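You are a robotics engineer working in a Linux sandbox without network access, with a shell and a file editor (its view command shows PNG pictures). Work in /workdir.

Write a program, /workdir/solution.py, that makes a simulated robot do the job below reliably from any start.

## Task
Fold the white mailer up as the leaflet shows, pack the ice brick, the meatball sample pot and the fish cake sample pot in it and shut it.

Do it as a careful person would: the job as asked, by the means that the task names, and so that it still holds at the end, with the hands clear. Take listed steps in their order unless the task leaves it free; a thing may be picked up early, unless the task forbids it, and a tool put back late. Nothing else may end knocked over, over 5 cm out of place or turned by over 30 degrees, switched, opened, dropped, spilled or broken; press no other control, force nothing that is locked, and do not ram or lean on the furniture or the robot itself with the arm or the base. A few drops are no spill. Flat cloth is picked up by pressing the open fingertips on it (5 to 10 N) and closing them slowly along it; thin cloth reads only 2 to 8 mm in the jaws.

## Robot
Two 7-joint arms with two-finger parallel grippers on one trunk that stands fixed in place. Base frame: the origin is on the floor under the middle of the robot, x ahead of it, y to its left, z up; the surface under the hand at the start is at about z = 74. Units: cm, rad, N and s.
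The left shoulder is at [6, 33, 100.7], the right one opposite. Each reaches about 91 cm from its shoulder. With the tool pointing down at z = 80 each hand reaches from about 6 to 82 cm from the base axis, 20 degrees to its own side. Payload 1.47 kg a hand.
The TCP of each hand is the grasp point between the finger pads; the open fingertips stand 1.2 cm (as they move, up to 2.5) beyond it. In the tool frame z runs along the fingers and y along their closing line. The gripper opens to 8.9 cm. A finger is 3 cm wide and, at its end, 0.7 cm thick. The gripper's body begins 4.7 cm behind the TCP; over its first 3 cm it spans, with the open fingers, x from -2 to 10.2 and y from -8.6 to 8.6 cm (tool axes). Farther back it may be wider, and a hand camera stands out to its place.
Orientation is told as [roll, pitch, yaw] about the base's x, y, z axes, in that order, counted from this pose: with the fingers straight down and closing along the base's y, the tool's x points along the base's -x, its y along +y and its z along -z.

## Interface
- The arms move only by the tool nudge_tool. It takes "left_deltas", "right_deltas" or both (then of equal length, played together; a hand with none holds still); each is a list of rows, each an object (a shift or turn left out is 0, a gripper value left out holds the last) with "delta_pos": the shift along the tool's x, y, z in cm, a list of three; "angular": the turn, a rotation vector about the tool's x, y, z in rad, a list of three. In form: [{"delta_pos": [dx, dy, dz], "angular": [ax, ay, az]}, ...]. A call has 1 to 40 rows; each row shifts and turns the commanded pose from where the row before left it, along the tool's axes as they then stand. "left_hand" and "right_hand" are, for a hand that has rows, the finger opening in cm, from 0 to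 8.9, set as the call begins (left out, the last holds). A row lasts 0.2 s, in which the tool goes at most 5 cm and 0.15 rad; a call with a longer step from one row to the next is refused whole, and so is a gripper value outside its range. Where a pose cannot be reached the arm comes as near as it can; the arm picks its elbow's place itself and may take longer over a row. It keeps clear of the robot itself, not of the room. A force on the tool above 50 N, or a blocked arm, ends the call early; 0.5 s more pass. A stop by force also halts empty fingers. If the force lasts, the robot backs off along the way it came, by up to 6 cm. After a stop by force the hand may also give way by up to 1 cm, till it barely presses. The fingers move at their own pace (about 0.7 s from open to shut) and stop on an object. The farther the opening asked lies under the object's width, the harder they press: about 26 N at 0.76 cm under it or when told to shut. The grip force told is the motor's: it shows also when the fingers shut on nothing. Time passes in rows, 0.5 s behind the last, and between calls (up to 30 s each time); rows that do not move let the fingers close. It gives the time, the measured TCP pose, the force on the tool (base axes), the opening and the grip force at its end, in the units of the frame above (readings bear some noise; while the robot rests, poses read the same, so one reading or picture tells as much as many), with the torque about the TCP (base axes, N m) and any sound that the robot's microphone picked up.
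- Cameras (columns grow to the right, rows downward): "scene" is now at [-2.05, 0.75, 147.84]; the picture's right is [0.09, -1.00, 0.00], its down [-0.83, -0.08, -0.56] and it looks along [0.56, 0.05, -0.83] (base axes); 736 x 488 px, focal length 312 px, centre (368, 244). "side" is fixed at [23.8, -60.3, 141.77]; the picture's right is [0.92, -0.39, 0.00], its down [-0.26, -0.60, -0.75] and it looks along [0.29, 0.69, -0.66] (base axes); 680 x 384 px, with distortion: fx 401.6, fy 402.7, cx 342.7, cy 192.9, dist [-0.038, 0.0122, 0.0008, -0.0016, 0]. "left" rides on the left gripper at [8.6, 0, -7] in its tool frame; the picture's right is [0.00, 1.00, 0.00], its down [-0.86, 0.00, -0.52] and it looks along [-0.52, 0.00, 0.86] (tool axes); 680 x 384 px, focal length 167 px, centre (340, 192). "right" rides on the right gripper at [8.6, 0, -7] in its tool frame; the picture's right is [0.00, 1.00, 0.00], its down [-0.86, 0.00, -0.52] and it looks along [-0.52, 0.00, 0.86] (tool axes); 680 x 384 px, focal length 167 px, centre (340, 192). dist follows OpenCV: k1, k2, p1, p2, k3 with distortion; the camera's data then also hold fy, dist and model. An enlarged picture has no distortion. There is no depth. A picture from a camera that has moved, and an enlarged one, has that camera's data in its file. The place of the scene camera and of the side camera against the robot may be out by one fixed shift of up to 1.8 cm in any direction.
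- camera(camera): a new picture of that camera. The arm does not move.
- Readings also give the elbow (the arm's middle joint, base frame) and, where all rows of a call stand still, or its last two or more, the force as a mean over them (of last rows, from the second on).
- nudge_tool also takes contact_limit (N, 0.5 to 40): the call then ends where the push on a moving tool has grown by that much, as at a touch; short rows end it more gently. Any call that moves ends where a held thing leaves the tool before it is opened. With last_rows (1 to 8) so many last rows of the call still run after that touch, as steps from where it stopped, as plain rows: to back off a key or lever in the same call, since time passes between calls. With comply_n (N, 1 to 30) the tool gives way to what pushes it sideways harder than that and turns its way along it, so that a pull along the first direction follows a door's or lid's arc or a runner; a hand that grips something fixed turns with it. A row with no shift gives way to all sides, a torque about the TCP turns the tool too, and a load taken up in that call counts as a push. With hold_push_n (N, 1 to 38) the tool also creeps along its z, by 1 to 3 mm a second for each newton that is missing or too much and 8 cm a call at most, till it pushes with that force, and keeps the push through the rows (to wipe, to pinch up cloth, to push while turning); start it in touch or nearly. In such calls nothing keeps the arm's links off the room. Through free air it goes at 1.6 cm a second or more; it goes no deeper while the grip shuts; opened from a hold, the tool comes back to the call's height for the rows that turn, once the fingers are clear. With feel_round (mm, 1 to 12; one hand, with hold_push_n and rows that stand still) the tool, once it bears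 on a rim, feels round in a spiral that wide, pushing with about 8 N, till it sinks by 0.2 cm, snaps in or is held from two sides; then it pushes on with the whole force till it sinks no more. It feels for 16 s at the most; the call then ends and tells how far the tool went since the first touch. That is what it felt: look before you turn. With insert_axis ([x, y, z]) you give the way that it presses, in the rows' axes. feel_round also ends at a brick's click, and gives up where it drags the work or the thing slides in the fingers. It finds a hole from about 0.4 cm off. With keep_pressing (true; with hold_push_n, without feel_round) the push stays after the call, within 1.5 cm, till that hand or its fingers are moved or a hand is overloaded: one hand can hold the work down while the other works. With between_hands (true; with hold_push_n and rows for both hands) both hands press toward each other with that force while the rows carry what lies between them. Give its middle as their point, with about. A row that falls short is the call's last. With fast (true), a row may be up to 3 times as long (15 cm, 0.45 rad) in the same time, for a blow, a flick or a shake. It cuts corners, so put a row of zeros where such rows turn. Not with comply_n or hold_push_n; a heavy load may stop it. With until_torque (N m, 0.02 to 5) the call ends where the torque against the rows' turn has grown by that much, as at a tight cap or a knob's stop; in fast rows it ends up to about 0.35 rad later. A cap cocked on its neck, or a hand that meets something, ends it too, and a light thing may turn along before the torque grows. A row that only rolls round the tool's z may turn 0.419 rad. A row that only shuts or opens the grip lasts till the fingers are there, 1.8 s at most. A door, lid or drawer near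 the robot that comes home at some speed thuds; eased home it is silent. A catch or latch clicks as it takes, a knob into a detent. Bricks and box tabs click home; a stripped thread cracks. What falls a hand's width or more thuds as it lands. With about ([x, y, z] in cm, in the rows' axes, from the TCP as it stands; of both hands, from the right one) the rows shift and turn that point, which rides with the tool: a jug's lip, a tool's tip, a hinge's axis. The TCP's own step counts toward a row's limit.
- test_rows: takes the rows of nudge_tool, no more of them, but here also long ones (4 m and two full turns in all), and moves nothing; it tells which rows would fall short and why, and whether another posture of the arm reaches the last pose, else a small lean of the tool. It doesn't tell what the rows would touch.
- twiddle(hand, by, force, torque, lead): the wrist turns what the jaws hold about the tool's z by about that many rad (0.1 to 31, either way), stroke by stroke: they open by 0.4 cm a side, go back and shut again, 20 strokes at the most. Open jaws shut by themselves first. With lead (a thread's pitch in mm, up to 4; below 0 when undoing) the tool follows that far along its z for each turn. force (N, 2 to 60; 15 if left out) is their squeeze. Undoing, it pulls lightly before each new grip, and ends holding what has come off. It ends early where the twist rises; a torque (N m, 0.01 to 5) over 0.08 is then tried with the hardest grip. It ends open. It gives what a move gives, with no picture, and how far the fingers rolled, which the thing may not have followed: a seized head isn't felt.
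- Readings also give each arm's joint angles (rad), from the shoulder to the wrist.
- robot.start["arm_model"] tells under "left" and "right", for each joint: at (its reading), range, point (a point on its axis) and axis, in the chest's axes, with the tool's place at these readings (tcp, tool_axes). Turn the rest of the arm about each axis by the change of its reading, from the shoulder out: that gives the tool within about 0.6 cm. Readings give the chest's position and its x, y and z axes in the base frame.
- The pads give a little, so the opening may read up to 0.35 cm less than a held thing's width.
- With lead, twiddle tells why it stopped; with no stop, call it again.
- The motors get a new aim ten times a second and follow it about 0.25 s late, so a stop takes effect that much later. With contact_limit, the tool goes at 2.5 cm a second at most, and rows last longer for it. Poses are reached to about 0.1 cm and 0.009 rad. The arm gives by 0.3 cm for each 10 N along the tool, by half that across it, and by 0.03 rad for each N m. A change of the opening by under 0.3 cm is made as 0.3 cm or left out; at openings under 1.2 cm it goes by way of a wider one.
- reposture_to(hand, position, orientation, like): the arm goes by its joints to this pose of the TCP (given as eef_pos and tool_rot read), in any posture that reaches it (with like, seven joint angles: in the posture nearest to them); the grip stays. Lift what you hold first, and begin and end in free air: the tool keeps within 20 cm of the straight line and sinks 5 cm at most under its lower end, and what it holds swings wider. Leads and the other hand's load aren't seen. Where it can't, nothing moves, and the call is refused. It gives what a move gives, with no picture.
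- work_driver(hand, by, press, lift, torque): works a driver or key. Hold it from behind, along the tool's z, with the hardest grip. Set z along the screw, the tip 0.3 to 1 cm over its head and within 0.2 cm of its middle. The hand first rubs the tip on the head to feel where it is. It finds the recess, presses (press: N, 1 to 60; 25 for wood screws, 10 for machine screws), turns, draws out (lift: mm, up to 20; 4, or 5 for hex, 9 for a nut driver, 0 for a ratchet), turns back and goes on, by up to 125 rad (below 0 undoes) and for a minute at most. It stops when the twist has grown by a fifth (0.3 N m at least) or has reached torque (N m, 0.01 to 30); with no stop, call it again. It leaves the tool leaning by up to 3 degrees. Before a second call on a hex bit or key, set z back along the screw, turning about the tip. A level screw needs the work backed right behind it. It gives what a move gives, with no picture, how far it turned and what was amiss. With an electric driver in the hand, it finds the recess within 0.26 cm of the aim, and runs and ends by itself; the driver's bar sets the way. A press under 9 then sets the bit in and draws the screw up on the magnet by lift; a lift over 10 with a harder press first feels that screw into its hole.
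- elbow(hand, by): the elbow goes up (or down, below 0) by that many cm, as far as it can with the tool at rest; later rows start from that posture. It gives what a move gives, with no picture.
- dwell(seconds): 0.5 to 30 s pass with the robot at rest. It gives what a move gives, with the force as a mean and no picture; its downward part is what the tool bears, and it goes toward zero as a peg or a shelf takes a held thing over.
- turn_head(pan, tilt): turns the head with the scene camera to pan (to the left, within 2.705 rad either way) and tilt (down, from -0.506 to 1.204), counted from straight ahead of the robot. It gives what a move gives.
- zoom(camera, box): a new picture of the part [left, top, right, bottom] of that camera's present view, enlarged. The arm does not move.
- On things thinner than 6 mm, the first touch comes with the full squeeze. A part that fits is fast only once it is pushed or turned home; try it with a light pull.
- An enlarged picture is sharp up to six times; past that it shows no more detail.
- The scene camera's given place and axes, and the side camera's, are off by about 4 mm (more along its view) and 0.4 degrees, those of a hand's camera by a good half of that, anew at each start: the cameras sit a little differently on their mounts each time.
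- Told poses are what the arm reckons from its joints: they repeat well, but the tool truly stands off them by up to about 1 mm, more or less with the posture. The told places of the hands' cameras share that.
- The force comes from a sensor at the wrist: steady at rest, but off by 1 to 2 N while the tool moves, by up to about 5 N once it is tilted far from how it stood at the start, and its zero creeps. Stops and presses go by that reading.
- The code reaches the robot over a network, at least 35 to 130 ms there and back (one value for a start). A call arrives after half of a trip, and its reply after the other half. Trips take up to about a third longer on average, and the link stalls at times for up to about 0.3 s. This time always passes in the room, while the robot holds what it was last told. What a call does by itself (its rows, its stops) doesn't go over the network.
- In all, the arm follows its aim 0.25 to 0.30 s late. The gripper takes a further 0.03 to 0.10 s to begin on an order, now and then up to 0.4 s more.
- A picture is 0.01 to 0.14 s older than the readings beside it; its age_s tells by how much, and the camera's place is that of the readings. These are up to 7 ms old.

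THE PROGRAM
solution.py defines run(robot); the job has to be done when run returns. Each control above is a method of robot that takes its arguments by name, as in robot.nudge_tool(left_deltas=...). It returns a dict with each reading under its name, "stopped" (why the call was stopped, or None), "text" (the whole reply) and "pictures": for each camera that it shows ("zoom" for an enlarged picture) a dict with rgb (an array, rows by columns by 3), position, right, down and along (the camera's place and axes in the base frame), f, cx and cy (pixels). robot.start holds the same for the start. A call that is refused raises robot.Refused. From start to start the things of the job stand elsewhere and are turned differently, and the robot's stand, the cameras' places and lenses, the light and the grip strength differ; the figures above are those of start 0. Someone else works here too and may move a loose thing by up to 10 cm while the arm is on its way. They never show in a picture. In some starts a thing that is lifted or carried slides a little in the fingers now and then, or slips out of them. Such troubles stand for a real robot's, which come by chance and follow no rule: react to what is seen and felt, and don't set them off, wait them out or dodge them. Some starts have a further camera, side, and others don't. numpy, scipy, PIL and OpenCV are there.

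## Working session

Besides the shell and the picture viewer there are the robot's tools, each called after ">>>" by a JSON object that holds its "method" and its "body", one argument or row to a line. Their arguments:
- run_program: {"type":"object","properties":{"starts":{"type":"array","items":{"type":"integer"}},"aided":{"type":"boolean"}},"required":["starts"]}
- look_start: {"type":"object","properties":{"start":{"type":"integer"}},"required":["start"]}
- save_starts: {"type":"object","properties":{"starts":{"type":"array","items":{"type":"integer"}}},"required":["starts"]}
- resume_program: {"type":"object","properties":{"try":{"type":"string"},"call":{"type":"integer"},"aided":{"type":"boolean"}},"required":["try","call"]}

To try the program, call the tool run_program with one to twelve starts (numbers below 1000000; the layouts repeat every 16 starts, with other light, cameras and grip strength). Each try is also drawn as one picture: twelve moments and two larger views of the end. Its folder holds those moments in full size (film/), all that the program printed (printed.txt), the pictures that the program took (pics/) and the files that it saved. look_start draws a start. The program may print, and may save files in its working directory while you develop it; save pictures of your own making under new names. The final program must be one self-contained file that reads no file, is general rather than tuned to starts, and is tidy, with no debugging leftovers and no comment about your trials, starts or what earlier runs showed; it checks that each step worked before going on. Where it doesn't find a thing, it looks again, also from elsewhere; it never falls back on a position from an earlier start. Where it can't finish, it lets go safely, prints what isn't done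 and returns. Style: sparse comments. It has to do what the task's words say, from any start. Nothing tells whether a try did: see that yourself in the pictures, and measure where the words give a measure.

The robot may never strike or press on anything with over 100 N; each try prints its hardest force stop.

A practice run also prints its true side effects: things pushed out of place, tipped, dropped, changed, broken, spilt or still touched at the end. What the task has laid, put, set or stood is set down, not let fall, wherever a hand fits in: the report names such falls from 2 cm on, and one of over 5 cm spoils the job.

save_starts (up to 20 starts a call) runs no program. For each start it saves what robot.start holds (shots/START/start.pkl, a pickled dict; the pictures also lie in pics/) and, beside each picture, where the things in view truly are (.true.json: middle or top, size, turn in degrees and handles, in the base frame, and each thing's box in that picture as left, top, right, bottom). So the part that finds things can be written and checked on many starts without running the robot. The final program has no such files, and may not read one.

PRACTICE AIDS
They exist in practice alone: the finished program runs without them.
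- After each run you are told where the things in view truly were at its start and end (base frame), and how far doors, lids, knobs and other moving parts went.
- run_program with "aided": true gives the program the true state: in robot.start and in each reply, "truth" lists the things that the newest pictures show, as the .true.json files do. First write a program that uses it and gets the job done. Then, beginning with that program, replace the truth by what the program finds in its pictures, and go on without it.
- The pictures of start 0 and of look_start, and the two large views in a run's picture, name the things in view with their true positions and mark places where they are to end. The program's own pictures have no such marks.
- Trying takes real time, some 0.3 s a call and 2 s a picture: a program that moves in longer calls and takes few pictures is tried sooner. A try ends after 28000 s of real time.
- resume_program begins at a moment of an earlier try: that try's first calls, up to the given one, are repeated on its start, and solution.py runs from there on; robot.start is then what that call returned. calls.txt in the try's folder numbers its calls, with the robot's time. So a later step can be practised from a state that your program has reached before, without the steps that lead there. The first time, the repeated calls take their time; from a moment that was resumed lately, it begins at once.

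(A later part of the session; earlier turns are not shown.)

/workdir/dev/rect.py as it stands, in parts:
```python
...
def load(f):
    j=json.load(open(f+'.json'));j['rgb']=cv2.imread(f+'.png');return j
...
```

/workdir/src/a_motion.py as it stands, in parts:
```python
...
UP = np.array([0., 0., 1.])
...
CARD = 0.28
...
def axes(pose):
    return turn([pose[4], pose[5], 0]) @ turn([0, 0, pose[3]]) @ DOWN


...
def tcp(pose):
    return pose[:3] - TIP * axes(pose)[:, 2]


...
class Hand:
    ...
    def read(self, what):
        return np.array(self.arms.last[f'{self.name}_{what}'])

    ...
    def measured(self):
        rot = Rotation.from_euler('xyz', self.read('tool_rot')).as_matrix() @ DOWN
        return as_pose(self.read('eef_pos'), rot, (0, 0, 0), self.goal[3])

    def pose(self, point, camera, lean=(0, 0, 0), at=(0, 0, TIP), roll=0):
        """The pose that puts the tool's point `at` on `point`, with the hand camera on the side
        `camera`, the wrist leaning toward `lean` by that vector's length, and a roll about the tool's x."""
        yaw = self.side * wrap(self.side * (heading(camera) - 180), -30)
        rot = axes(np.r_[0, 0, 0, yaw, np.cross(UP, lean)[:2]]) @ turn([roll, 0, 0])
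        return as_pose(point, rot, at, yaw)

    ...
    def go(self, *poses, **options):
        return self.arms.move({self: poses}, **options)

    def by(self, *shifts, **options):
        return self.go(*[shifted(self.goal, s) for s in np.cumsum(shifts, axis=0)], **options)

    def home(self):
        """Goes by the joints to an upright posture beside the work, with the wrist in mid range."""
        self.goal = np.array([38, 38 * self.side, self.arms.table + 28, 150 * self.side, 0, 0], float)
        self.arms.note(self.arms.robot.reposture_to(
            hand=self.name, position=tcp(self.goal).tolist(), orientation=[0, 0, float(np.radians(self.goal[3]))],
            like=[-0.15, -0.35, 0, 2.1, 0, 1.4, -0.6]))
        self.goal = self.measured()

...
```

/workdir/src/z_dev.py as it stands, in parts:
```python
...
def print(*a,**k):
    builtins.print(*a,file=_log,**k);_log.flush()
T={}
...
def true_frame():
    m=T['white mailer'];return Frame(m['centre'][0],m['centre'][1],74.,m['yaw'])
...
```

```bash
cd /workdir && cat src/c_fold.py src/z_dev.py dev/f1.py dev/f2.py dev/mk.sh dev/lg.sh dev/mont.py
```

```text
def hold_down(hand, point, camera, lean, newtons=28):
    """Presses the shut fingertips on the card at `point`."""
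    hand.go(hand.pose(point + UP * 1.5, camera, lean), step=2, settle=2)
    zero = hand.force
    hand.by(UP * -0.9, step=0.5, settle=2)
    if not hand.press(-UP, newtons, 2.5, zero):
        raise Trouble('the mailer was not felt under the fingers')
    hand.by((hand.force - zero) * [1, 1, 0] / 30, settle=2)


def let_go(hand):
    hand.by(UP * 2.2, step=0.8)


SPREAD = 5.0


def get_under(hand, hinge, out, length, top, newtons, side=1):
    """Gets a fingertip under a flat flap whose free edge lies `length` from `hinge` along `out`.
    One finger lifts the edge by friction, then the other, on `side`, slides in below it."""
    lifter = (-1.5, side * (SPREAD / 2 + 0.4), reach(SPREAD))
    roll = -side * min(20, 7 * top)
    lean = min(30, 8 * top)

    def pose(radius, height, skew, lean, roll):
        face = turn([0, 0, side * skew]) @ out
        point = hinge + out * np.sqrt(radius ** 2 - height ** 2) + UP * height + np.cross(out, UP) * 2 * lifter[1]
        return hand.pose(point, face, face * lean, lifter, roll)

    hand.go(pose(length + 1.5, 4, -10, 0, 0), width=SPREAD)
    hand.go(pose(length + 0.7, 0.5, -10, 0, 0), step=2, settle=2)
    zero = hand.force
    hand.press(-UP, 1.5, 1.2, zero)
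    hand.by(UP * 0.1, -out * 0.45, step=0.3, settle=2)
    if not hand.press(-out, newtons, 2, zero):
        raise Trouble('the edge of a flap was not felt')
    offset = hand.goal - pose(length, 0, -10, 0, 0)
    sh(hand.arms, 'edge %s' % offset[:3])
    steps = [(0, 0.1, -10, 0, 0), (0.01, 0.25, -10, 0, roll / 4), (0.02, 0.5, -10, 0, roll / 2), (0.04, 0.75, -10, 0, roll * 0.75),
             (0.06, 1, -10, 0, roll), (0.06, 1, -10, lean, roll)]
    hand.go(*[pose(length - less, part * top, *rest) + offset for less, part, *rest in steps], step=0.5)
    sh(hand.arms, 'up')
    hand.go(pose(length, top, 6, lean, roll) + offset, step=0.5)
    sh(hand.arms, 'walk')


def pusher(hand, hinge, out, side=1):
    """Poses that put the corner of one fingertip on the outside of a flap standing at an angle."""
    face = turn([0, 0, side * 6]) @ out

    def pose(angle, radius=4.6):
        point = hinge + UP * CARD / 2 + (out * cos(angle) + UP * sin(angle)) * radius \
            + (out * sin(angle) - UP * cos(angle)) * CARD / 2
        lean = min(35, 170 - angle, 20 * point[2] - 20 * hinge[2] - 10)
        return hand.pose(point, face, face * lean, (-1.5, -side * (SPREAD / 2 + 0.4), reach(SPREAD)))
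    return pose


def sweep(pose, start, end):
    return [pose(a) for a in np.linspace(start, end, int(abs(end - start) / 10) + 2)]


import builtins,pickle,traceback
np.set_printoptions(precision=2,suppress=True,linewidth=200)
_log=open('log.txt','w')
def print(*a,**k):
    builtins.print(*a,file=_log,**k);_log.flush()
T={}
_note=Arms.note
CALLS=[0]
def _n(self,r):
    CALLS[0]+=1
    for t in r.get('truth',None) or []:
        if isinstance(t,dict): T[t['name'].replace('white mailer ','')]=dict(t,call=CALLS[0])
    tx=r.get('text','')
    ex=[l for l in tx.split('\n') if 'sound' in l or 'heard' in l or 'click' in l]
    if ex: print('NOTE',ex)
    return _note(self,r)
Arms.note=_n
def true_frame():
    m=T['white mailer'];return Frame(m['centre'][0],m['centre'][1],74.,m['yaw'])
def short(k): return ''.join(w[0] for w in k.split()).upper() if k!='lid' else 'lid'
def sh(A,tag='',only=None):
    m=T['white mailer']
    print(tag,'L',A.left.force.round(1),'R',A.right.force.round(1),m['centre'],m['yaw'],m.get('tilt'),' '.join('%s=%.0f'%(short(k),v['now']) for k,v in sorted(T.items()) if 'now' in v and abs(v['now'])>.6 and v['call']==CALLS[0] and (only is None or short(k) in only)))
_pics={}
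def snap(A,P,c='side',w=90):
    if c not in _pics or c!='side': _pics[c]=A.note(A.robot.camera(camera=c))['pictures'][c]
    p=_pics[c]
    d=np.array(P)-p['position'];x=p['cx']+p['f']*(d@p['right'])/(d@p['along']);y=p['cy']+p['f']*(d@p['down'])/(d@p['along'])
    H,W=p['rgb'].shape[:2];h=w*H/W
    x=np.clip(x,w,W-w);y=np.clip(y,h,H-h)
    return A.note(A.robot.zoom(camera=c,box=[int(x-w),int(y-h),int(x+w),int(y+h)]))
def run(robot):
    A=Arms(robot);A.note(robot.start)
    try: main(A)
    except Trouble as e: print('TROUBLE',e);sh(A)
    except Exception: print(traceback.format_exc())

def main(A):
    L,R=A.left,A.right;X=np.array([1.,0,0]);Y=np.array([0,1.,0])
    L.home();R.home()
    B=true_frame();u,v=B.u,B.v
    P,H=L,R
    A.move({P:[P.pose(B(0,27,12),v)],H:[H.pose(B(0,-6,12),X,-v*50)]},width=0)
    hold_down(H,B(0,-1.5,CARD),X,-v*50);sh(A,'hold')
    B=true_frame()
    get_under(P,B(-2,5.15,0),v,19.85,4,4.5)
    arc=pusher(P,B(-2,5.15,0),v)
    P.go(arc(11,18.3),arc(30,18.3),arc(45,18.1),arc(60,17.5),arc(75,12),arc(82,7),arc(88),arc(100),step=.9);sh(A,'100')
    P.go(arc(88),arc(70,8),arc(50,13),arc(35,17),arc(30,23),step=1.5);sh(A,'rel')
    let_go(H);A.move({P:[P.pose(B(0,22,26),v)],H:[H.pose(B(0,-14,14),-v)]});sh(A,'free')
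    P,H=R,L
    B=true_frame()
    H.go(H.pose(B(0,8,22),X,v*20),width=0)
    hold_down(H,B(0,1,CARD),X,v*20);sh(A,'hold')
    B=true_frame()
    get_under(P,B(2.9,-5.15,0),-v,5.3,2.2,11)
    arc=pusher(P,B(2.9,-5.15,0),-v)
    for a in (20,40,70,100,120,143):
        P.go(*sweep(arc,a-18,a)[1:],step=.7,settle=2);sh(A,f'{a}')
    snap(A,B(0,0,8),'scene',110)
    A.dwell(12)
    P.go(*sweep(arc,143,70),step=.8,settle=5);sh(A,'rel')
def main(A):
    P,H=A.right,A.left
    B=true_frame();u,v=B.u,B.v;X=np.array([1.,0,0])
    hinge=B(3,-5.15,0);out=-v;length=5.3
    at=(-1.5,0,reach(0))
    def pose(r,h): return P.pose(hinge+out*np.sqrt(r*r-h*h)+UP*h,out,at=at)
    def lg(t): print(t,'goal',(B.local(P.goal[:3])+[0,1.5,0]),'meas-goal',P.measured()-P.goal,'F',P.force.round(1),'FW',T['front wall']['now'],T['white mailer']['centre'])
    sh(A);P.go(pose(length+1.5,3),width=0);lg('a');P.go(pose(length+.7,.6),step=2,settle=2);lg('b')
    for h in (.4,.2,.1,0,-.1,.12): P.go(pose(length+.7,h),settle=2);lg(h)
    for r in (5.4,5.1,4.8,4.5): P.go(pose(r,.12),settle=2);lg(r)
    for h in (.5,1,1.6,2.4,3.2): P.go(shifted(pose(5.3,h),-out*.8*np.sqrt(1-(h/5.3)**2)-UP*.8*h/5.3+UP*.12),step=.4,settle=2);lg(h)
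#!/bin/bash
cd /workdir; cat src/[a-y]_*.py src/z_dev.py dev/$1.py > solution.py; python3 -m py_compile solution.py; rm -f /tmp/a.png
#!/bin/bash
d=$(ls -d /workdir/runs/* | sort -t/ -k4 -n | tail -1); cat $d/log.txt | cut -c1-360 | head -${1:-70}
import sys,glob
from PIL import Image,ImageDraw
# mont.py run pattern cols [scale] [idx...]
run=sorted(glob.glob(f'/workdir/runs/{sys.argv[1]}*'))[-1] if sys.argv[1]!='last' else sorted(glob.glob('/workdir/runs/*'),key=lambda s:int(s.split('/')[-1].split('_')[0]))[-1]
f=sorted(glob.glob(run+'/'+sys.argv[2]));c=int(sys.argv[3]);sc=float(sys.argv[4]) if len(sys.argv)>4 else 1
if len(sys.argv)>5: f=eval('f['+sys.argv[5]+']') if ':' in sys.argv[5] else [f[int(i)] for i in sys.argv[5].split(',')]
ims=[Image.open(x) for x in f];w=int(max(i.width for i in ims)*sc);h=int(max(i.height for i in ims)*sc)
W=Image.new('RGB',(w*c,h*((len(ims)+c-1)//c)))
for j,i in enumerate(ims):
    i=i.resize((int(i.width*sc),int(i.height*sc)),Image.LANCZOS);ImageDraw.Draw(i).text((3,3),f[j].split('/')[-1],fill=(255,0,0));W.paste(i,((j%c)*w,(j//c)*h))
W.save('/tmp/a.png');print(run,len(f),W.size)
```

View /workdir/start0/pics/000_scene.png

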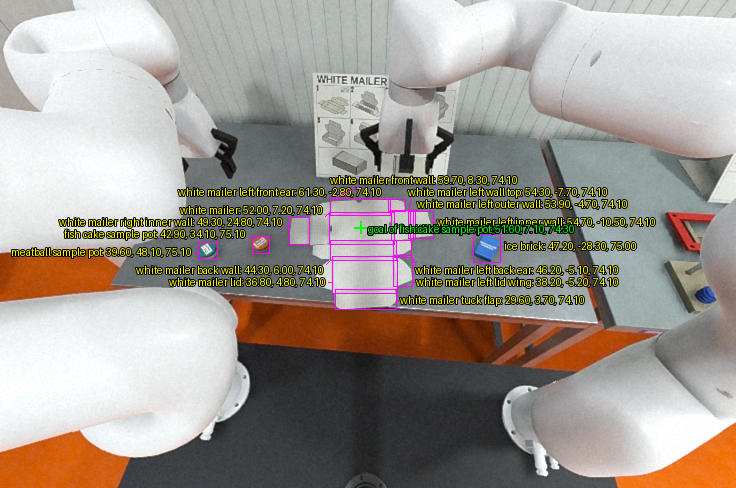

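```bash
cd /workdir && ls runs pics; cat dev/lay.py dev/rect.py; ls runs/020*/ runs/020*/pics; ls shots/12 shots/12/pics
```

```text
pics:

runs:
002_start14
003_start14
004_start14
005_start14
006_start14
007_start14
008_start14
009_start14
010_start14
011_start14
012_start14
013_start14
014_start14
015_start14
016_start14
017_start12
018_start12
019_start12
020_start12
021_start12
022_start12
023_start12
024_start12
025_start12
import json,glob,pickle,numpy as np
for s in range(16):
    th={}
    for f in glob.glob(f'shots/{s}/pics/*.true.json'):
        for t in json.load(open(f))['things']: th[t['name']]=t
    st=pickle.load(open(f'shots/{s}/start.pkl','rb'))
    m=th['white mailer']
    print(s,m['centre'][:2],m['yaw'],*[th[k]['centre'][:2] if k in th else None for k in('ice brick','meatball sample pot','fish cake sample pot')],'side' in st['pictures'],np.round(st['left_eef_pos']),np.round(st['right_eef_pos']),np.round(st['pictures']['scene']['f']))
print(st.keys());print(st['arm_model']['right'])
import json,glob,numpy as np,cv2
def load(f):
    j=json.load(open(f+'.json'));j['rgb']=cv2.imread(f+'.png');return j
def proj(p,P):
    d=P-np.array(p['position']);z=d@np.array(p['along'])
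    return np.stack([p['cx']+p['f']*(d@np.array(p['right']))/z,p['cy']+p['f']*(d@np.array(p['down']))/z],-1)
S=32
u,v=np.meshgrid(np.arange(-23*S,23*S)/S,-np.arange(-27*S,13*S)/S)
P=np.stack([41.3+v,1.4-u,74.3+0*u],-1)
out=None
for k in (6,7,8,9):
    p=load(f'runs/002_start14/pics/00{k}_zoom');q=proj(p,P).astype(np.float32)
    im=cv2.remap(p['rgb'],q[...,0]-.5,q[...,1]-.5,cv2.INTER_CUBIC)
    ok=(q[...,0]>2)&(q[...,0]<733)&(q[...,1]>2)&(q[...,1]<485)
    if out is None: out=im
    else: out[ok]=im[ok]
cv2.imwrite('/tmp/rect_raw.png',out)
for x in range(-22,23,2):
    cv2.line(out,((x+23)*S,0),((x+23)*S,40*S),(0,0,255) if x==0 else (255,150,0),1);cv2.putText(out,str(x),((x+23)*S+2,12),0,.45,(0,255,255))
for y in range(-12,27,2):
    cv2.line(out,(0,(27-y)*S),(46*S,(27-y)*S),(0,0,255) if y==0 else (255,150,0),1);cv2.putText(out,str(y),(2,(27-y)*S-2),0,.45,(0,255,255))
cv2.imwrite('/tmp/a.png',out)
runs/020_start12/:
calls.txt
film
film.png
log.txt
pics
printed.txt
solution.py

runs/020_start12/pics:
000_left.json
000_left.png
000_right.json
000_right.png
000_scene.json
000_scene.png
000_side.json
000_side.png
029_scene.json
029_scene.png
030_zoom.json
030_zoom.png
040_scene.json
040_scene.png
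041_zoom.json
041_zoom.png
shots/12:
pics
start.pkl

shots/12/pics:
000_left.json
000_left.png
000_left.true.json
000_right.json
000_right.png
000_right.true.json
000_scene.json
000_scene.png
000_scene.true.json
000_side.json
000_side.png
000_side.true.json
```

```bash
cd /workdir && ls runs/002_start14/pics | head -40; python3 dev/rect.py; cp /tmp/a.png /tmp/b.png; python3 dev/mont.py 002 'pics/*zoom.png' 3 0.5
```

```text
000_left.json
000_left.png
000_right.json
000_right.png
000_scene.json
000_scene.png
000_side.json
000_side.png
001_zoom.json
001_zoom.png
002_zoom.json
002_zoom.png
003_zoom.json
003_zoom.png
004_zoom.json
004_zoom.png
005_zoom.json
005_zoom.png
006_zoom.json
006_zoom.png
007_zoom.json
007_zoom.png
008_zoom.json
008_zoom.png
009_zoom.json
009_zoom.png
/workdir/runs/002_start14 9 (1104, 732)
```

View /tmp/a.png

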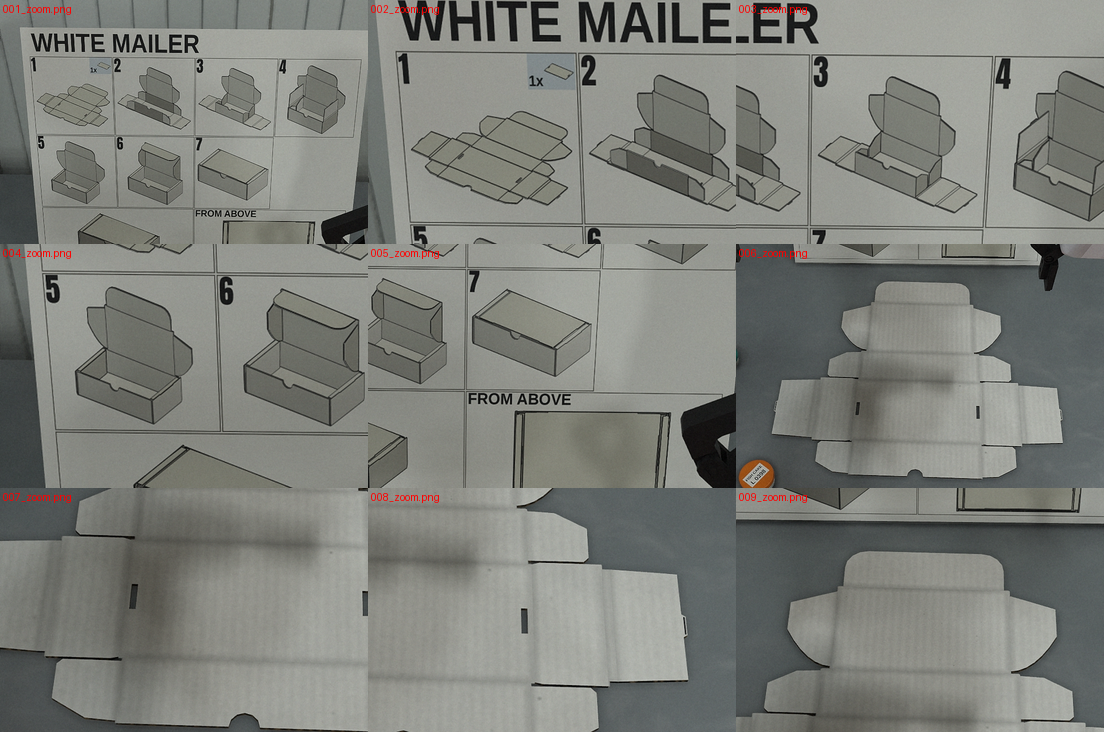

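```bash
cd /workdir && python3 - <<'E'
import pickle,numpy as np,json,glob
np.set_printoptions(precision=2,suppress=True,linewidth=200)
for s in (0,3,12):
    st=pickle.load(open(f'shots/{s}/start.pkl','rb'))
    print(s,st['chest position'] if 'chest position' in st else [k for k in st])
    if s==0:
        print(list(st.keys()))
        for k,v in st['arm_model']['right'].items(): print(k,v)
E
python3 dev/lay.py | head -16; cat shots/12/pics/000_scene.true.json | head -c 1500
```

```text
0 [0.0, -0.01, 100.71]
['stopped', 'text', 't', 'left_eef_pos', 'left_tool_rot', 'left_contact_force', 'left_wrist_torque', 'left_width', 'left_grasp_force', 'left_joint angles', 'left_elbow', 'right_eef_pos', 'right_tool_rot', 'right_contact_force', 'right_wrist_torque', 'right_width', 'right_grasp_force', 'right_joint angles', 'right_elbow', 'chest position', 'chest axes', 'head pan, tilt', 'pictures', 'arm_model']
at [0.48101, 0.08011, 0.17122, 1.73346, -0.01414, 1.33029, -2.48709]
range [[-3.05433, 3.05433], [-2.02458, 2.05949], [-3.05433, 3.05433], [-0.05236, 3.15905], [-3.05433, 3.05433], [-1.65806, 3.10669], [-3.05433, 3.05433]]
point [[6.0, -33.0, 0.0], [6.0, -33.0, 0.0], [8.08, -31.91, 29.21], [12.24, -28.74, 28.79], [40.15, -7.43, 28.12], [40.15, -7.43, 28.12], [46.16, -2.81, 18.41]]
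axis [[0.0, 0.0, 1.0], [-0.4627, 0.8865, 0.0], [0.071, 0.0371, 0.9968], [-0.6065, 0.795, 0.0136], [0.77, 0.5915, -0.2393], [-0.6092, 0.793, -0.0002], [-0.0009, -0.0009, -1.0]]
slides [False, False, False, False, False, False, False]
tcp [46.15, -2.82, 3.43]
tool_axes [[-1.0, -0.0005, 0.0009], [-0.0005, 1.0, -0.0009], [-0.0009, -0.0009, -1.0]]
3 [0.01, 0.01, 100.69]
12 [-0.01, -0.01, 100.69]
0 [52.0, 7.2] 99.0 [47.2, -28.3] [39.6, 48.1] [42.9, 34.1] True [ 40.  35. 106.] [ 46.  -3. 104.] 312.0
1 [64.6, 7.7] 136.0 [64.8, -22.5] [61.4, 36.9] [57.6, 28.7] True [ 41.  22. 106.] [ 44. -14. 102.] 373.0
2 [58.2, 0.5] -33.0 [46.6, -21.0] [57.6, 32.4] [39.6, 27.7] True [ 44.  31. 100.] [ 44. -14. 104.] 380.0
3 [38.8, -4.6] -67.0 [39.5, -27.9] [60.1, 22.6] [47.7, 18.6] True [ 42.  20. 105.] [ 44. -15. 101.] 348.0
4 [61.9, -8.2] 18.0 [64.0, -40.8] [71.8, 21.1] [54.9, 36.0] True [ 43.  17. 101.] [ 43. -16. 104.] 331.0
5 [43.1, 8.5] -108.0 [53.6, -20.0] [46.5, 38.8] [62.6, 31.2] True [ 43.  35. 106.] [ 46.  -2. 104.] 285.0
6 [51.9, 0.0] 31.0 [56.1, -29.4] [57.2, 32.9] [60.9, 25.2] True [ 50.  32. 103.] [ 44. -15. 101.] 339.0
7 [55.6, 3.2] -132.0 [56.5, -18.6] [38.1, 22.9] [46.5, 21.5] True [ 42.  20. 103.] [ 44. -16. 106.] 341.0
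8 [51.5, 2.0] 57.0 [62.5, -19.9] [67.2, 25.5] [41.1, 28.1] True [ 38.  26. 107.] [ 45.  -9. 101.] 369.0
9 [45.7, -10.3] 106.0 [35.5, -33.3] [50.5, 14.8] [35.1, 17.3] True [ 44.  16. 107.] [ 46. -28. 101.] 310.0
10 [40.2, -2.8] -133.0 [35.4, -23.4] [44.2, 28.1] [36.1, 31.9] True [ 41.  21. 105.] [ 45.  -9. 104.] 346.0
11 [47.3, 11.0] 169.0 [43.9, -25.9] [41.8, 29.3] [37.8, 40.1] True [ 36.  29. 108.] [56. -2. 98.] 370.0
12 [44.2, 3.7] -1.0 [48.2, -25.8] [48.3, 36.9] [33.8, 36.5] True [ 55.  34. 103.] [ 46.  -8. 100.] 303.0
13 [57.7, -10.3] -21.0 [58.3, -39.4] [46.0, 18.8] [55.9, 20.4] True [ 44.  14. 100.] [ 41. -21. 105.] 277.0
14 [41.3, 1.4] -90.0 [39.3, -34.6] [49.0, 31.0] [29.4, 22.3] True [ 39.  25. 106.] [ 43. -17. 101.] 327.0
15 [60.1, 4.2] 62.0 [55.9, -28.0] [60.4, 32.4] [39.5, 31.6] True [ 45.  29. 104.] [ 45. -12. 106.] 288.0
{"time_s": 0.0, "things": [{"name": "white mailer", "centre": [44.2, 3.7, 74.1], "size": [18.6, 10.3, 0.3], "yaw": -1.0, "tilt": 0, "foot_top_z": [74.0, 74.3], "box": [337, 211, 377, 268]}, {"name": "ice brick", "centre": [48.2, -25.8, 75.0], "size": [5.2, 7.5, 2.0], "yaw": -89.0, "tilt": 0, "foot_top_z": [74.0, 76.0], "box": [450, 215, 472, 239]}, {"name": "white mailer inside", "top": [44.2, 4.1, 74.3], "size": [14.2, 7.6], "yaw": -1.0}, {"name": "meatball sample pot", "centre": [48.3, 36.9, 75.1], "size": [4.6, 4.6, 2.2], "yaw": -32.0, "tilt": 0, "foot_top_z": [74.0, 76.2], "box": [234, 214, 252, 230]}, {"name": "fish cake sample pot", "centre": [33.8, 36.5, 75.1], "size": [4.6, 4.6, 2.2], "yaw": 129.0, "tilt": 0, "foot_top_z": [74.0, 76.2], "box": [222, 257, 242, 275]}, {"name": "white mailer front wall", "centre": [44.1, -4.1, 74.1], "moves": "turns", "axis": [-1.0, 0.01, 0.0], "pivot": [44.1, -1.5, 74.1], "now": 0.0, "shut_open": [90.0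, 0.0], "box": [375, 213, 395, 268]}, {"name": "white mailer right front ear", "centre": [55.3, -4.1, 74.1], "handles": [[57.0, -3.7, 74.1]], "moves": "turns", "axis": [-0.01, -1.0, 0.0], "pivot": [53.0, -4.3, 74.1], "now": -0.0, "shut_open": [90.0, 0.0], "box": [378, 201, 394, 214]}, {"name": "white mailer left front ear", "centre": [32.8, -3.8, 74.1], "handles": [[31.1, -3.4, 74.1]], "moves": "turns", "axis": [0.01, 1.0, 0.0], "pivot": [35.1, -4.1, 74.1], "now": -0.0, "shut_open": [90.0, 0.0], "box": [376, 267, 394, 284]}, {"name": "whit
```

```bash
cd /workdir && cat > dev/ik.py <<'E'
import pickle,numpy as np,sys
from scipy.spatial.transform import Rotation as Ro
exec(open('/workdir/src/a_motion.py').read())
np.set_printoptions(precision=2,suppress=True,linewidth=200)
st=pickle.load(open('/workdir/shots/3/start.pkl','rb'))
def fk(name,q):
    m=st['arm_model'][name];R=np.eye(3);t=np.zeros(3);P=[];W=[]
    for a,p,w,qq in zip(m['at'],m['point'],m['axis'],q):
        p=R@np.array(p)+t;w=R@np.array(w);P.append(p);W.append(w)
        r=Ro.from_rotvec(w*(qq-a)).as_matrix();R=r@R;t=r@(t-p)+p
    x=R@np.array(m['tcp'])+t;ax=R@np.array(m['tool_axes']).T
    J=np.array([np.r_[np.cross(w,x-p),w*20] for p,w in zip(P,W)]).T
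    o=np.array([0,0,100.7])
    return x+o,ax,J,np.array(P)+o
def track(name,q,poses):
    lim=np.array(st['arm_model'][name]['range'])
    for p in poses:
        for it in range(6):
            x,ax,J,P=fk(name,q)
            e=np.r_[tcp(p)-x,Ro.from_matrix(axes(p)@ax.T).as_rotvec()*20]
            q=q+J.T@np.linalg.solve(J@J.T+.1*np.eye(6),e)
    return q,np.linalg.norm(e),P
class Dummy:
    table=74
def solve(side,pose):
    name='left' if side>0 else 'right'
    h=Hand(Dummy,name,side);home=np.array([38,38*side,102,150*side,0,0.])
    q,_,_=track(name,np.array([-0.15,-0.35,0,2.1,0,1.4,-0.6]),[home]*3)
    return track(name,q,[home+(pose-home)*k/40 for k in range(41)])
if __name__=='__main__':
    for side in (1,-1):
      h=Hand(Dummy,'',side)
      for xc in (42,58):
        for cam in (-1,1):
            for y,lean in ((0,(0,0,0)),(12,(0,50,0)),(6,(0,50,0)),(9,(20*cam,0,0)),(0,(35*cam,0,0))):
                q,e,P=solve(side,h.pose(np.array([xc,y*side,76.]),(cam,0,0),np.array(lean)*[1,side,1]))
                print(side,xc,'cam',cam,y,lean,q,round(e,2),'elbow',P[3])
E
python3 dev/ik.py
```

```text
1 42 cam -1 0 (0, 0, 0) [ 0.47  0.36  0.27  2.17 -0.16  0.63 -2.28] 0.0 elbow [ 18.84  24.86 126.29]
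1 42 cam -1 12 (0, 50, 0) [ 0.54  0.29 -0.41  2.49  1.45  0.98 -4.23] 0.0 elbow [ 18.33  28.04 127.33]
1 42 cam -1 6 (0, 50, 0) [ 0.61  0.31 -0.3   2.45  1.57  0.9  -4.19] 0.0 elbow [ 18.19  26.44 127.05]
1 42 cam -1 9 (-20, 0, 0) [ 0.38  0.14  0.18  2.56 -0.99  0.25 -1.65] 0.0 elbow [ 14.28  28.68 128.96]
1 42 cam -1 0 (-35, 0, 0) [ 0.2   0.35  0.67  2.37 -1.58  0.63 -0.93] 0.0 elbow [ 19.08  27.02 126.76]
1 42 cam 1 0 (0, 0, 0) [ 0.23  0.4   0.52  2.16 -0.33  0.65  0.97] 0.0 elbow [ 20.7   26.93 125.86]
1 42 cam 1 12 (0, 50, 0) [ 0.12  0.27  0.02  2.49  1.39  0.88 -1.08] 0.0 elbow [ 18.77  31.36 127.54]
1 42 cam 1 6 (0, 50, 0) [ 0.2   0.3   0.12  2.45  1.52  0.78 -1.05] 0.0 elbow [ 19.25  29.73 127.15]
1 42 cam 1 9 (20, 0, 0) [0.14 0.43 0.38 2.05 0.01 0.99 0.51] 0.0 elbow [ 22.32  28.73 125.22]
1 42 cam 1 0 (35, 0, 0) [0.29 0.78 0.38 1.55 0.09 1.36 0.59] 0.0 elbow [ 28.56  24.31 118.06]
1 58 cam -1 0 (0, 0, 0) [ 0.33  0.73  0.3   1.57 -0.26  0.88 -2.42] 0.0 elbow [ 27.53  24.03 119.19]
1 58 cam -1 12 (0, 50, 0) [ 0.08  0.62  0.    1.92  1.18  0.97 -3.96] 0.0 elbow [ 27.16  31.29 121.57]
1 58 cam -1 6 (0, 50, 0) [ 0.14  0.64  0.07  1.9   1.23  0.88 -3.91] 0.0 elbow [ 27.35  29.54 121.15]
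1 58 cam -1 9 (-20, 0, 0) [ 0.37  0.46  0.06  2.12 -0.6   0.3  -2.16] 0.0 elbow [ 22.29  26.29 124.69]
1 58 cam -1 0 (-35, 0, 0) [ 0.48  0.56  0.13  1.97 -1.39  0.39 -1.3 ] 0.0 elbow [ 23.34  23.21 122.82]
1 58 cam 1 0 (0, 0, 0) [ 0.32  0.73  0.3   1.57 -0.26  0.88  0.72] 0.0 elbow [ 27.58  24.12 119.18]
1 58 cam 1 12 (0, 50, 0) [-0.03  0.62  0.13  1.93  1.12  0.91 -0.8 ] 0.0 elbow [ 27.26  33.01 121.54]
1 58 cam 1 6 (0, 50, 0) [ 0.03  0.64  0.2   1.91  1.16  0.82 -0.74] 0.0 elbow [ 27.67  31.3  121.04]
1 58 cam 1 9 (20, 0, 0) [ 0.22  0.87  0.24  1.28 -0.05  1.32  0.42] 0.0 elbow [ 30.82  26.19 115.65]
1 58 cam 1 0 (35, 0, 0) [ 0.38  1.39  0.29  0.39 -0.01  1.91  0.53] 7.66 elbow [ 32.1   23.76 111.63]
-1 42 cam -1 0 (0, 0, 0) [ 0.47  0.36  0.27  2.17 -0.16  0.63 -2.28] 0.0 elbow [ 18.85 -24.85 126.29]
-1 42 cam -1 12 (0, 50, 0) [ 0.54  0.3  -0.41  2.49  1.45  0.98 -4.24] 0.0 elbow [ 18.35 -28.03 127.33]
-1 42 cam -1 6 (0, 50, 0) [ 0.61  0.31 -0.3   2.45  1.58  0.9  -4.19] 0.0 elbow [ 18.2  -26.43 127.05]
-1 42 cam -1 9 (-20, 0, 0) [ 0.38  0.14  0.18  2.56 -0.99  0.25 -1.64] 0.0 elbow [ 14.3  -28.66 128.96]
-1 42 cam -1 0 (-35, 0, 0) [ 0.2   0.35  0.67  2.37 -1.58  0.63 -0.93] 0.0 elbow [ 19.09 -27.01 126.76]
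-1 42 cam 1 0 (0, 0, 0) [ 0.23  0.4   0.52  2.16 -0.33  0.65  0.97] 0.0 elbow [ 20.71 -26.91 125.86]
-1 42 cam 1 12 (0, 50, 0) [ 0.12  0.27  0.02  2.49  1.39  0.88 -1.08] 0.0 elbow [ 18.78 -31.36 127.53]
-1 42 cam 1 6 (0, 50, 0) [ 0.2   0.3   0.12  2.45  1.52  0.78 -1.05] 0.0 elbow [ 19.26 -29.72 127.15]
-1 42 cam 1 9 (20, 0, 0) [0.14 0.44 0.38 2.05 0.01 0.99 0.51] 0.0 elbow [ 22.33 -28.72 125.22]
-1 42 cam 1 0 (35, 0, 0) [0.29 0.78 0.38 1.55 0.09 1.36 0.59] 0.0 elbow [ 28.57 -24.3  118.06]
-1 58 cam -1 0 (0, 0, 0) [ 0.33  0.73  0.3   1.57 -0.26  0.88 -2.42] 0.0 elbow [ 27.54 -24.03 119.19]
-1 58 cam -1 12 (0, 50, 0) [ 0.08  0.62  0.    1.92  1.18  0.97 -3.96] 0.0 elbow [ 27.17 -31.29 121.56]
-1 58 cam -1 6 (0, 50, 0) [ 0.14  0.64  0.07  1.9   1.23  0.88 -3.91] 0.0 elbow [ 27.36 -29.53 121.14]
-1 58 cam -1 9 (-20, 0, 0) [ 0.37  0.46  0.06  2.12 -0.6   0.3  -2.16] 0.0 elbow [ 22.3  -26.28 124.69]
-1 58 cam -1 0 (-35, 0, 0) [ 0.48  0.56  0.13  1.97 -1.39  0.39 -1.3 ] 0.0 elbow [ 23.35 -23.2  122.82]
-1 58 cam 1 0 (0, 0, 0) [ 0.32  0.73  0.3   1.57 -0.26  0.88  0.72] 0.0 elbow [ 27.59 -24.12 119.17]
-1 58 cam 1 12 (0, 50, 0) [-0.03  0.62  0.13  1.93  1.12  0.91 -0.8 ] 0.0 elbow [ 27.27 -33.01 121.53]
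-1 58 cam 1 6 (0, 50, 0) [ 0.03  0.64  0.21  1.91  1.16  0.82 -0.74] 0.0 elbow [ 27.68 -31.29 121.03]
-1 58 cam 1 9 (20, 0, 0) [ 0.22  0.87  0.24  1.28 -0.05  1.32  0.42] 0.0 elbow [ 30.82 -26.18 115.65]
-1 58 cam 1 0 (35, 0, 0) [ 0.45  1.59  0.23 -0.02  0.04  2.11  0.53] 16.57 elbow [ 25.37 -19.61  82.49]
```

```bash
cd /workdir && dev/lg.sh 30; cat runs/020_start12/log.txt | cut -c1-200 | head -30
```

```text
 L [-4.   2.  29.2] R [-0.4  0.3  0.1] [44.1, 3.4, 74.1] -1.0 0 
a goal [  3.   -11.25   3.01] meas-goal [ 0.   -0.04 -0.12  0.09  0.11 -0.  ] F [ 0.2  0.  -0.3] FW 0.2 [44.1, 3.4, 74.1]
b goal [  3.   -11.12   0.61] meas-goal [ 0.04 -0.   -0.07  0.09  0.11 -0.  ] F [-0.6  0.   0. ] FW 0.2 [44.1, 3.4, 74.1]
0.4 goal [  3.   -11.14   0.41] meas-goal [-0.02 -0.01 -0.04  0.09  0.11 -0.  ] F [-0.2  0.1 -0.4] FW 0.2 [44.1, 3.4, 74.1]
0.2 goal [  3.   -11.15   0.21] meas-goal [ 0.07  0.02  0.01  0.09  0.11 -0.  ] F [-0.1  0.1  0.1] FW 0.2 [44.1, 3.4, 74.1]
0.1 goal [  3.   -11.15   0.11] meas-goal [ 0.02  0.02 -0.05  0.09  0.11 -0.  ] F [-0.2 -0.2  0.1] FW 0.2 [44.1, 3.4, 74.1]
0 goal [  3.   -11.15   0.01] meas-goal [-0.02  0.03 -0.03  0.09  0.11 -0.  ] F [ 0.   0.1 -0.4] FW 0.2 [44.1, 3.4, 74.1]
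-0.1 goal [  3.   -11.15  -0.09] meas-goal [ 0.09  0.01  0.02  0.09  0.11 -0.12] F [ 0.3 -0.1  1.6] FW 0.2 [44.1, 3.4, 74.1]
0.12 goal [  3.   -11.15   0.13] meas-goal [ 0.03  0.04 -0.07  0.09  0.11 -0.  ] F [-0.1  0.1 -0.2] FW 0.2 [44.1, 3.4, 74.1]
5.4 goal [  3.   -10.55   0.13] meas-goal [ 0.02 -0.01 -0.03  0.09  0.11 -0.  ] F [-0.1 -0.2 -0.2] FW 0.2 [44.1, 3.4, 74.1]
5.1 goal [  3.   -10.25   0.13] meas-goal [ 0.07 -0.18 -0.07 -0.02 -0.11  0.  ] F [-0.1 -3.1  0.6] FW 0.0 [44.1, 3.4, 74.1]
4.8 goal [ 3.   -9.95  0.13] meas-goal [ 0.06 -0.48 -0.07 -0.19 -0.34  0.06] F [-1.  -7.6  2.5] FW 0.0 [44.1, 3.4, 74.1]
4.5 goal [ 3.   -9.65  0.13] meas-goal [ 0.07 -0.76 -0.06 -0.31 -0.57  0.18] F [ -1.6 -11.5   3.9] FW 0.0 [44.1, 3.4, 74.1]
0.5 goal [ 3.   -9.63  0.55] meas-goal [ 0.08 -0.77 -0.32 -0.42 -0.68  0.25] F [  0.  -10.7  -0.6] FW 2.1 [44.1, 3.4, 74.1]
1 goal [ 3.   -9.57  0.97] meas-goal [ 0.1  -0.76 -0.32 -0.42 -0.68  0.25] F [ -0.2 -10.3  -1.5] FW 6.4 [44.1, 3.4, 74.1]
1.6 goal [ 3.   -9.44  1.48] meas-goal [ 0.11 -0.82 -0.37 -0.48 -0.68  0.25] F [ 0.5 -9.7 -2. ] FW 11.7 [44.1, 3.4, 74.1]
2.4 goal [ 3.   -9.16  2.16] meas-goal [ 0.02 -0.05 -0.06 -0.02 -0.   -0.11] F [-0.1  0.2 -0.3] FW 0.0 [44.1, 3.4, 74.1]
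3.2 goal [ 3.   -8.74  2.84] meas-goal [-0.01  0.02 -0.04 -0.02 -0.   -0.11] F [-0.3 -0.1 -0.1] FW 0.0 [44.1, 3.4, 74.1]
hold L [-0.4  0.5  0.2] R [-5.2 -4.1 25. ] [44.3, 3.8, 74.1] -1.0 0 
edge [-0.   -0.15  0.08] L [-0.2  4.8  1.7] R [-4.6 -3.8 24.5] [44.3, 3.8, 74.1] -1.0 0 
walk L [-0.9  5.6  0.8] R [-4.1 -3.1 24.3] [44.3, 3.8, 74.1] -1.0 0 BW=7 lid=8 TF=2
level L [-1.5  2.6  0.2] R [-4.2 -3.6 24.3] [44.3, 3.8, 74.1] -1.0 0 BW=8 lid=7 TF=2
45 L [ 0.7  1.2 -0.9] R [-4.  -3.3 24.1] [44.3, 3.8, 74.1] -1.0 0 BW=35 lid=13 TF=4
60 L [ 0.   1.7 -0.1] R [-3.9 -3.3 24. ] [44.3, 3.8, 74.1] -1.0 0 BW=51 lid=12 TF=4
75 L [0.9 2.1 0.5] R [-3.9 -3.3 24.1] [44.3, 3.8, 74.1] -1.0 0 BW=71 lid=8 TF=1
82 L [ 0.6  2.5 -0.2] R [-4.1 -2.7 25.8] [44.3, 3.8, 74.1] -1.0 0 BW=81 lid=4 TF=1
88 L [-0.4  3.9  1.2] R [-3.7 -2.6 25.7] [44.3, 3.8, 74.1] -1.0 0 BW=88 lid=1 TF=1
100 L [-0.5  3.8  1.6] R [-3.8 -2.6 25.5] [44.3, 3.8, 74.1] -1.0 0 BW=99 lid=1
112 L [-0.4  3.8  1.9] R [-3.8 -2.6 25.5] [44.3, 3.8, 74.1] -1.0 0 BW=113 lid=1
124 L [-0.1  2.8  2.7] R [-3.9 -2.6 25.5] [44.3, 3.8, 74.1] -1.0 0 BW=124 lid=1 TF=1
134 L [-0.5  3.7  4.3] R [-3.8 -2.6 25.4] [44.3, 3.8, 74.1] -1.0 0 BW=134 lid=-1 TF=1
rel L [-0.4  0.6  0.2] R [-3.5 -2.5 25.1] [44.3, 3.8, 74.1] -1.0 0 BW=67 lid=-1 TF=1
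free L [-0.2  0.   0.8] R [-0.2 -0.5 -0.3] [44.0, 3.2, 74.1] -1.0 0 BW=66 lid=-1 TF=1
```

```bash
cd /workdir && cat > dev/f3.py <<'E'
def main(A):
    L,R=A.left,A.right;X=np.array([1.,0,0]);Y=np.array([0,1.,0])
    L.home();R.home()
    B=true_frame();u,v=B.u,B.v
    for H,lean,cam in ((R,-v*50,X),(R,-v*20,X),(R,v*0,X)):
        p=B(0,-3,CARD)
        H.go(H.pose(p+UP*8,cam,lean),width=0)
        H.go(H.pose(p+UP*1,cam,lean),step=2,settle=2);zero=H.force
        print('lean',lean)
        for h in (.3,0,-.3,-.6,-.9,-1.2,-.9,-.6,-.3,0,.3,1):
            H.go(H.pose(p+UP*h,cam,lean),step=.5,settle=2)
            print(h,(H.measured()-H.pose(p,cam,lean)),(H.force-zero).round(1),T['white mailer']['centre'][:2])
        H.by(UP*8)
E
dev/mk.sh f3
```

```text
(no output)
```

>>> {"method": "run_program", "body": {
  "starts": [12],
  "aided": true
}}

```text
start 12: the program ran to its end; ended at 66 s after 47 calls; force stops 0; side effects: none; picture: runs/026_start12/film.png
truly, at the start (base frame, cm): white mailer middle [44.2, 3.7, 74.1], turned -1.0 degrees; ice brick middle [48.2, -25.8, 75.0], turned -89.0 degrees; white mailer inside top [44.2, 4.1, 74.3], turned -1.0 degrees; meatball sample pot middle [48.3, 36.9, 75.1], turned -32.0 degrees; fish cake sample pot middle [33.8, 36.5, 75.1], turned 129.0 degrees; white mailer front wall middle [44.1, -4.1, 74.1], turned to 0.0 degrees (shut 90.0, open 0.0); white mailer right front ear middle [55.3, -4.1, 74.1], turned to -0.0 degrees (shut 90.0, open 0.0); white mailer left front ear middle [32.8, -3.8, 74.1], turned to -0.0 degrees (shut 90.0, open 0.0); white mailer right outer wall middle [56.2, 3.5, 74.1], turned to -0.0 degrees (shut 90.0, open 0.0); white mailer tuck flap middle [44.4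, 26.4, 74.1], turned to -0.0 degrees (shut 90.0, open 0.0); white mailer right wall top middle [59.1, 3.5, 74.1], turned to -0.0 degrees (shut 90.0, open 0.0); white mailer left outer wall middle [32.2, 3.8, 74.1], turned to -0.0 degrees (shut 90.0, open 0.0); white mailer right lid wing middle [54.5, 19.1, 74.1], turned to 0.0 degrees (shut 90.0, open 0.0); white mailer back wall middle [44.2, 11.5, 74.1], turned to -0.0 degrees (shut 90.0, open 0.0); white mailer right inner wall middle [62.0, 3.5, 74.1], turned to -0.0 degrees (shut 90.0, open 0.0); white mailer left wall top middle [29.2, 3.9, 74.1], turned to -0.0 degrees (shut 90.0, open 0.0)
truly, at the end (base frame, cm): white mailer middle [44.4, 3.8, 74.2], turned -1.0 degrees; ice brick middle [48.2, -25.8, 75.0], turned -89.0 degrees; white mailer inside top [44.4, 4.2, 74.3], turned -1.0 degrees; meatball sample pot middle [48.3, 36.9, 75.1], turned -32.0 degrees; fish cake sample pot middle [33.8, 36.5, 75.1], turned 129.0 degrees; white mailer front wall middle [44.3, -4.0, 74.2], turned to 0.1 degrees (shut 90.0, open 0.0); white mailer back wall middle [44.5, 11.6, 74.2], turned to -0.0 degrees (shut 90.0, open 0.0); white mailer right front ear middle [55.5, -4.0, 74.2], turned to 0.0 degrees (shut 90.0, open 0.0); white mailer left front ear middle [33.1, -3.7, 74.2], turned to 0.0 degrees (shut 90.0, open 0.0); white mailer right outer wall middle [56.4, 3.7, 74.2], turned to 0.0 degrees (shut 90.0, open 0.0); white mailer left outer wall middle [32.4, 4.0, 74.2], turned to 0.0 degrees (shut 90.0, open 0.0); white mailer right wall top middle [59.4, 3.6, 74.2], turned to -0.0 degrees (shut 90.0, open 0.0); white mailer left wall top middle [29.4, 4.0, 74.2], turned to -0.0 degrees (shut 90.0, open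 0.0); white mailer right back ear middle [55.7, 11.3, 74.2], turned to 0.0 degrees (shut 90.0, open 0.0); white mailer left back ear middle [33.2, 11.6, 74.2], turned to 0.0 degrees (shut 90.0, open 0.0); white mailer right inner wall middle [62.3, 3.6, 74.2], turned to -0.0 degrees (shut 90.0, open 0.0)
truly, parts that move: white mailer front wall turns from 90 (shut) to 0 (open) degrees: 0 at the start, 0 to 0.1 on the way, 0.1 at the end; white mailer right front ear turns from 90 (shut) to 0 (open) degrees: -0 at the start, -0 to -0 on the way, 0 at the end; white mailer left front ear turns from 90 (shut) to 0 (open) degrees: -0 at the start, -0 to -0 on the way, 0 at the end; white mailer right outer wall turns from 90 (shut) to 0 (open) degrees: -0 at the start, -0 to -0 on the way, 0 at the end; white mailer tuck flap turns from 90 (shut) to 0 (open) degrees: -0 at the start, -0 to -0 on the way, -0 at the end; white mailer right wall top turns from 90 (shut) to 0 (open) degrees: -0 at the start, -0 to -0 on the way, -0 at the end; white mailer left outer wall turns from 90 (shut) to 0 (open) degrees: -0 at the start, -0 to -0 on the way, 0 at the end; white mailer right lid wing turns from 90 (shut) to 0 (open) degrees: 0 at the start, 0 to 0 on the way, 0 at the end
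```

```bash
cd /workdir && dev/lg.sh 50
```

```text
lean [ -0.87 -49.99  -0.  ]
0.3 [ 0.22 -0.02  0.43  0.01 -0.21 -0.35] [-0.2 -0.6  2.4] [44.2, 3.7]
0 [ 0.22 -0.02  0.43  0.07  0.02 -0.3 ] [-2.5 -1.   8.5] [44.2, 3.7]
-0.3 [ 0.23 -0.02  0.42  0.24  0.08 -0.29] [-4.9 -2.6 15.4] [44.2, 3.7]
-0.6 [ 0.22 -0.01  0.42  0.41  0.31 -0.27] [-7.4 -4.5 22.6] [44.2, 3.7]
-0.9 [ 0.24 -0.01  0.41  0.41  0.43 -0.27] [-9.5 -6.1 29.5] [44.2, 3.7]
-1.2 [ 0.25  0.    0.4   0.58  0.49 -0.25] [-12.   -7.9  36.3] [44.2, 3.7]
-0.9 [ 0.32  0.03  0.42  0.53  0.43 -0.17] [-9.6 -6.3 29.5] [44.2, 3.7]
-0.6 [ 0.33  0.04  0.43  0.41  0.31 -0.27] [-7.2 -4.3 22.7] [44.2, 3.7]
-0.3 [ 0.35  0.04  0.43  0.3   0.14 -0.37] [-3.1 -2.  15. ] [44.2, 3.7]
0 [ 0.35  0.05  0.44  0.13  0.02 -0.39] [-0.9 -0.5  8.2] [44.2, 3.7]
0.3 [ 0.31 -0.    0.45  0.01 -0.09 -0.35] [0.6 0.8 2.2] [44.2, 3.7]
1 [ 0.24 -0.08  1.02 -0.01 -0.27 -0.31] [-0.2 -0.6 -0.3] [44.2, 3.7]
lean [ -0.35 -20.    -0.  ]
0.3 [ 0.21 -0.08  0.38  0.01 -0.   -0.23] [ 0.1 -0.6  0.1] [44.2, 3.7]
0 [ 0.21 -0.06  0.12  0.    0.11 -0.18] [-0.3 -0.1  1.3] [44.2, 3.7]
-0.3 [ 0.22 -0.06  0.05  0.02  0.11 -0.29] [-2.1 -1.7  6.4] [44.2, 3.7]
-0.6 [ 0.26 -0.04  0.01  0.02  0.17 -0.29] [-3.7 -2.9 11.8] [44.2, 3.7]
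-0.9 [ 0.41  0.03 -0.01  0.03  0.29 -0.34] [-3.7 -2.9 15.2] [44.3, 3.8]
-1.2 [ 0.42  0.04 -0.03  0.01  0.51 -0.23] [-6.  -4.3 20.9] [44.4, 3.8]
-0.9 [ 0.43  0.04 -0.01 -0.    0.4  -0.47] [-2.7 -2.2 14.8] [44.4, 3.8]
-0.6 [ 0.43  0.04  0.01 -0.01  0.28 -0.47] [-1.2 -1.2 10.9] [44.4, 3.8]
-0.3 [ 0.39  0.05  0.03 -0.06  0.28 -0.49] [1.  0.6 5.2] [44.4, 3.8]
0 [ 0.27 -0.05  0.09  0.    0.11 -0.18] [-0.3  0.2  1.4] [44.3, 3.7]
0.3 [ 0.28 -0.09  0.29  0.02 -0.   -0.29] [ 0.1 -0.7  0.3] [44.3, 3.7]
1 [ 0.23 -0.05  0.98 -0.09 -0.   -0.33] [ 0.4 -0.3  0. ] [44.3, 3.7]
lean [0. 0. 0.]
0.3 [ 0.21 -0.09  0.34 -0.09 -0.29 -0.17] [ 0.4  0.1 -0.2] [44.3, 3.7]
0 [ 0.2  -0.07  0.03 -0.09 -0.23 -0.17] [ 0.4 -0.1  0. ] [44.3, 3.7]
-0.3 [ 0.24 -0.02 -0.03 -0.09 -0.23 -0.11] [-0.9 -1.   4.6] [44.3, 3.8]
-0.6 [ 0.28 -0.   -0.06 -0.09 -0.23 -0.17] [-2.3 -2.2  9.3] [44.4, 3.8]
-0.9 [ 0.28  0.01 -0.07 -0.09 -0.11 -0.17] [-3.8 -3.6 14.4] [44.4, 3.8]
-1.2 [ 0.29  0.02 -0.08 -0.09 -0.11 -0.17] [-5.9 -5.3 20.5] [44.4, 3.8]
-0.9 [ 0.3   0.02 -0.07 -0.09 -0.11 -0.17] [-4.  -3.6 14.8] [44.4, 3.8]
-0.6 [ 0.3   0.02 -0.06 -0.09 -0.11 -0.17] [-1.6 -1.5  8.8] [44.4, 3.8]
-0.3 [ 0.3   0.02 -0.04 -0.09 -0.12 -0.29] [0.7 0.6 2.7] [44.4, 3.8]
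0 [ 0.2  -0.08  0.06 -0.09 -0.29 -0.17] [ 0.1  0.  -0.3] [44.4, 3.8]
0.3 [ 0.22 -0.08  0.32 -0.09 -0.17 -0.17] [-0.2  0.  -0.5] [44.4, 3.8]
1 [ 0.21 -0.06  1.07 -0.09 -0.17 -0.17] [ 0.5  0.1 -0.2] [44.4, 3.8]
```

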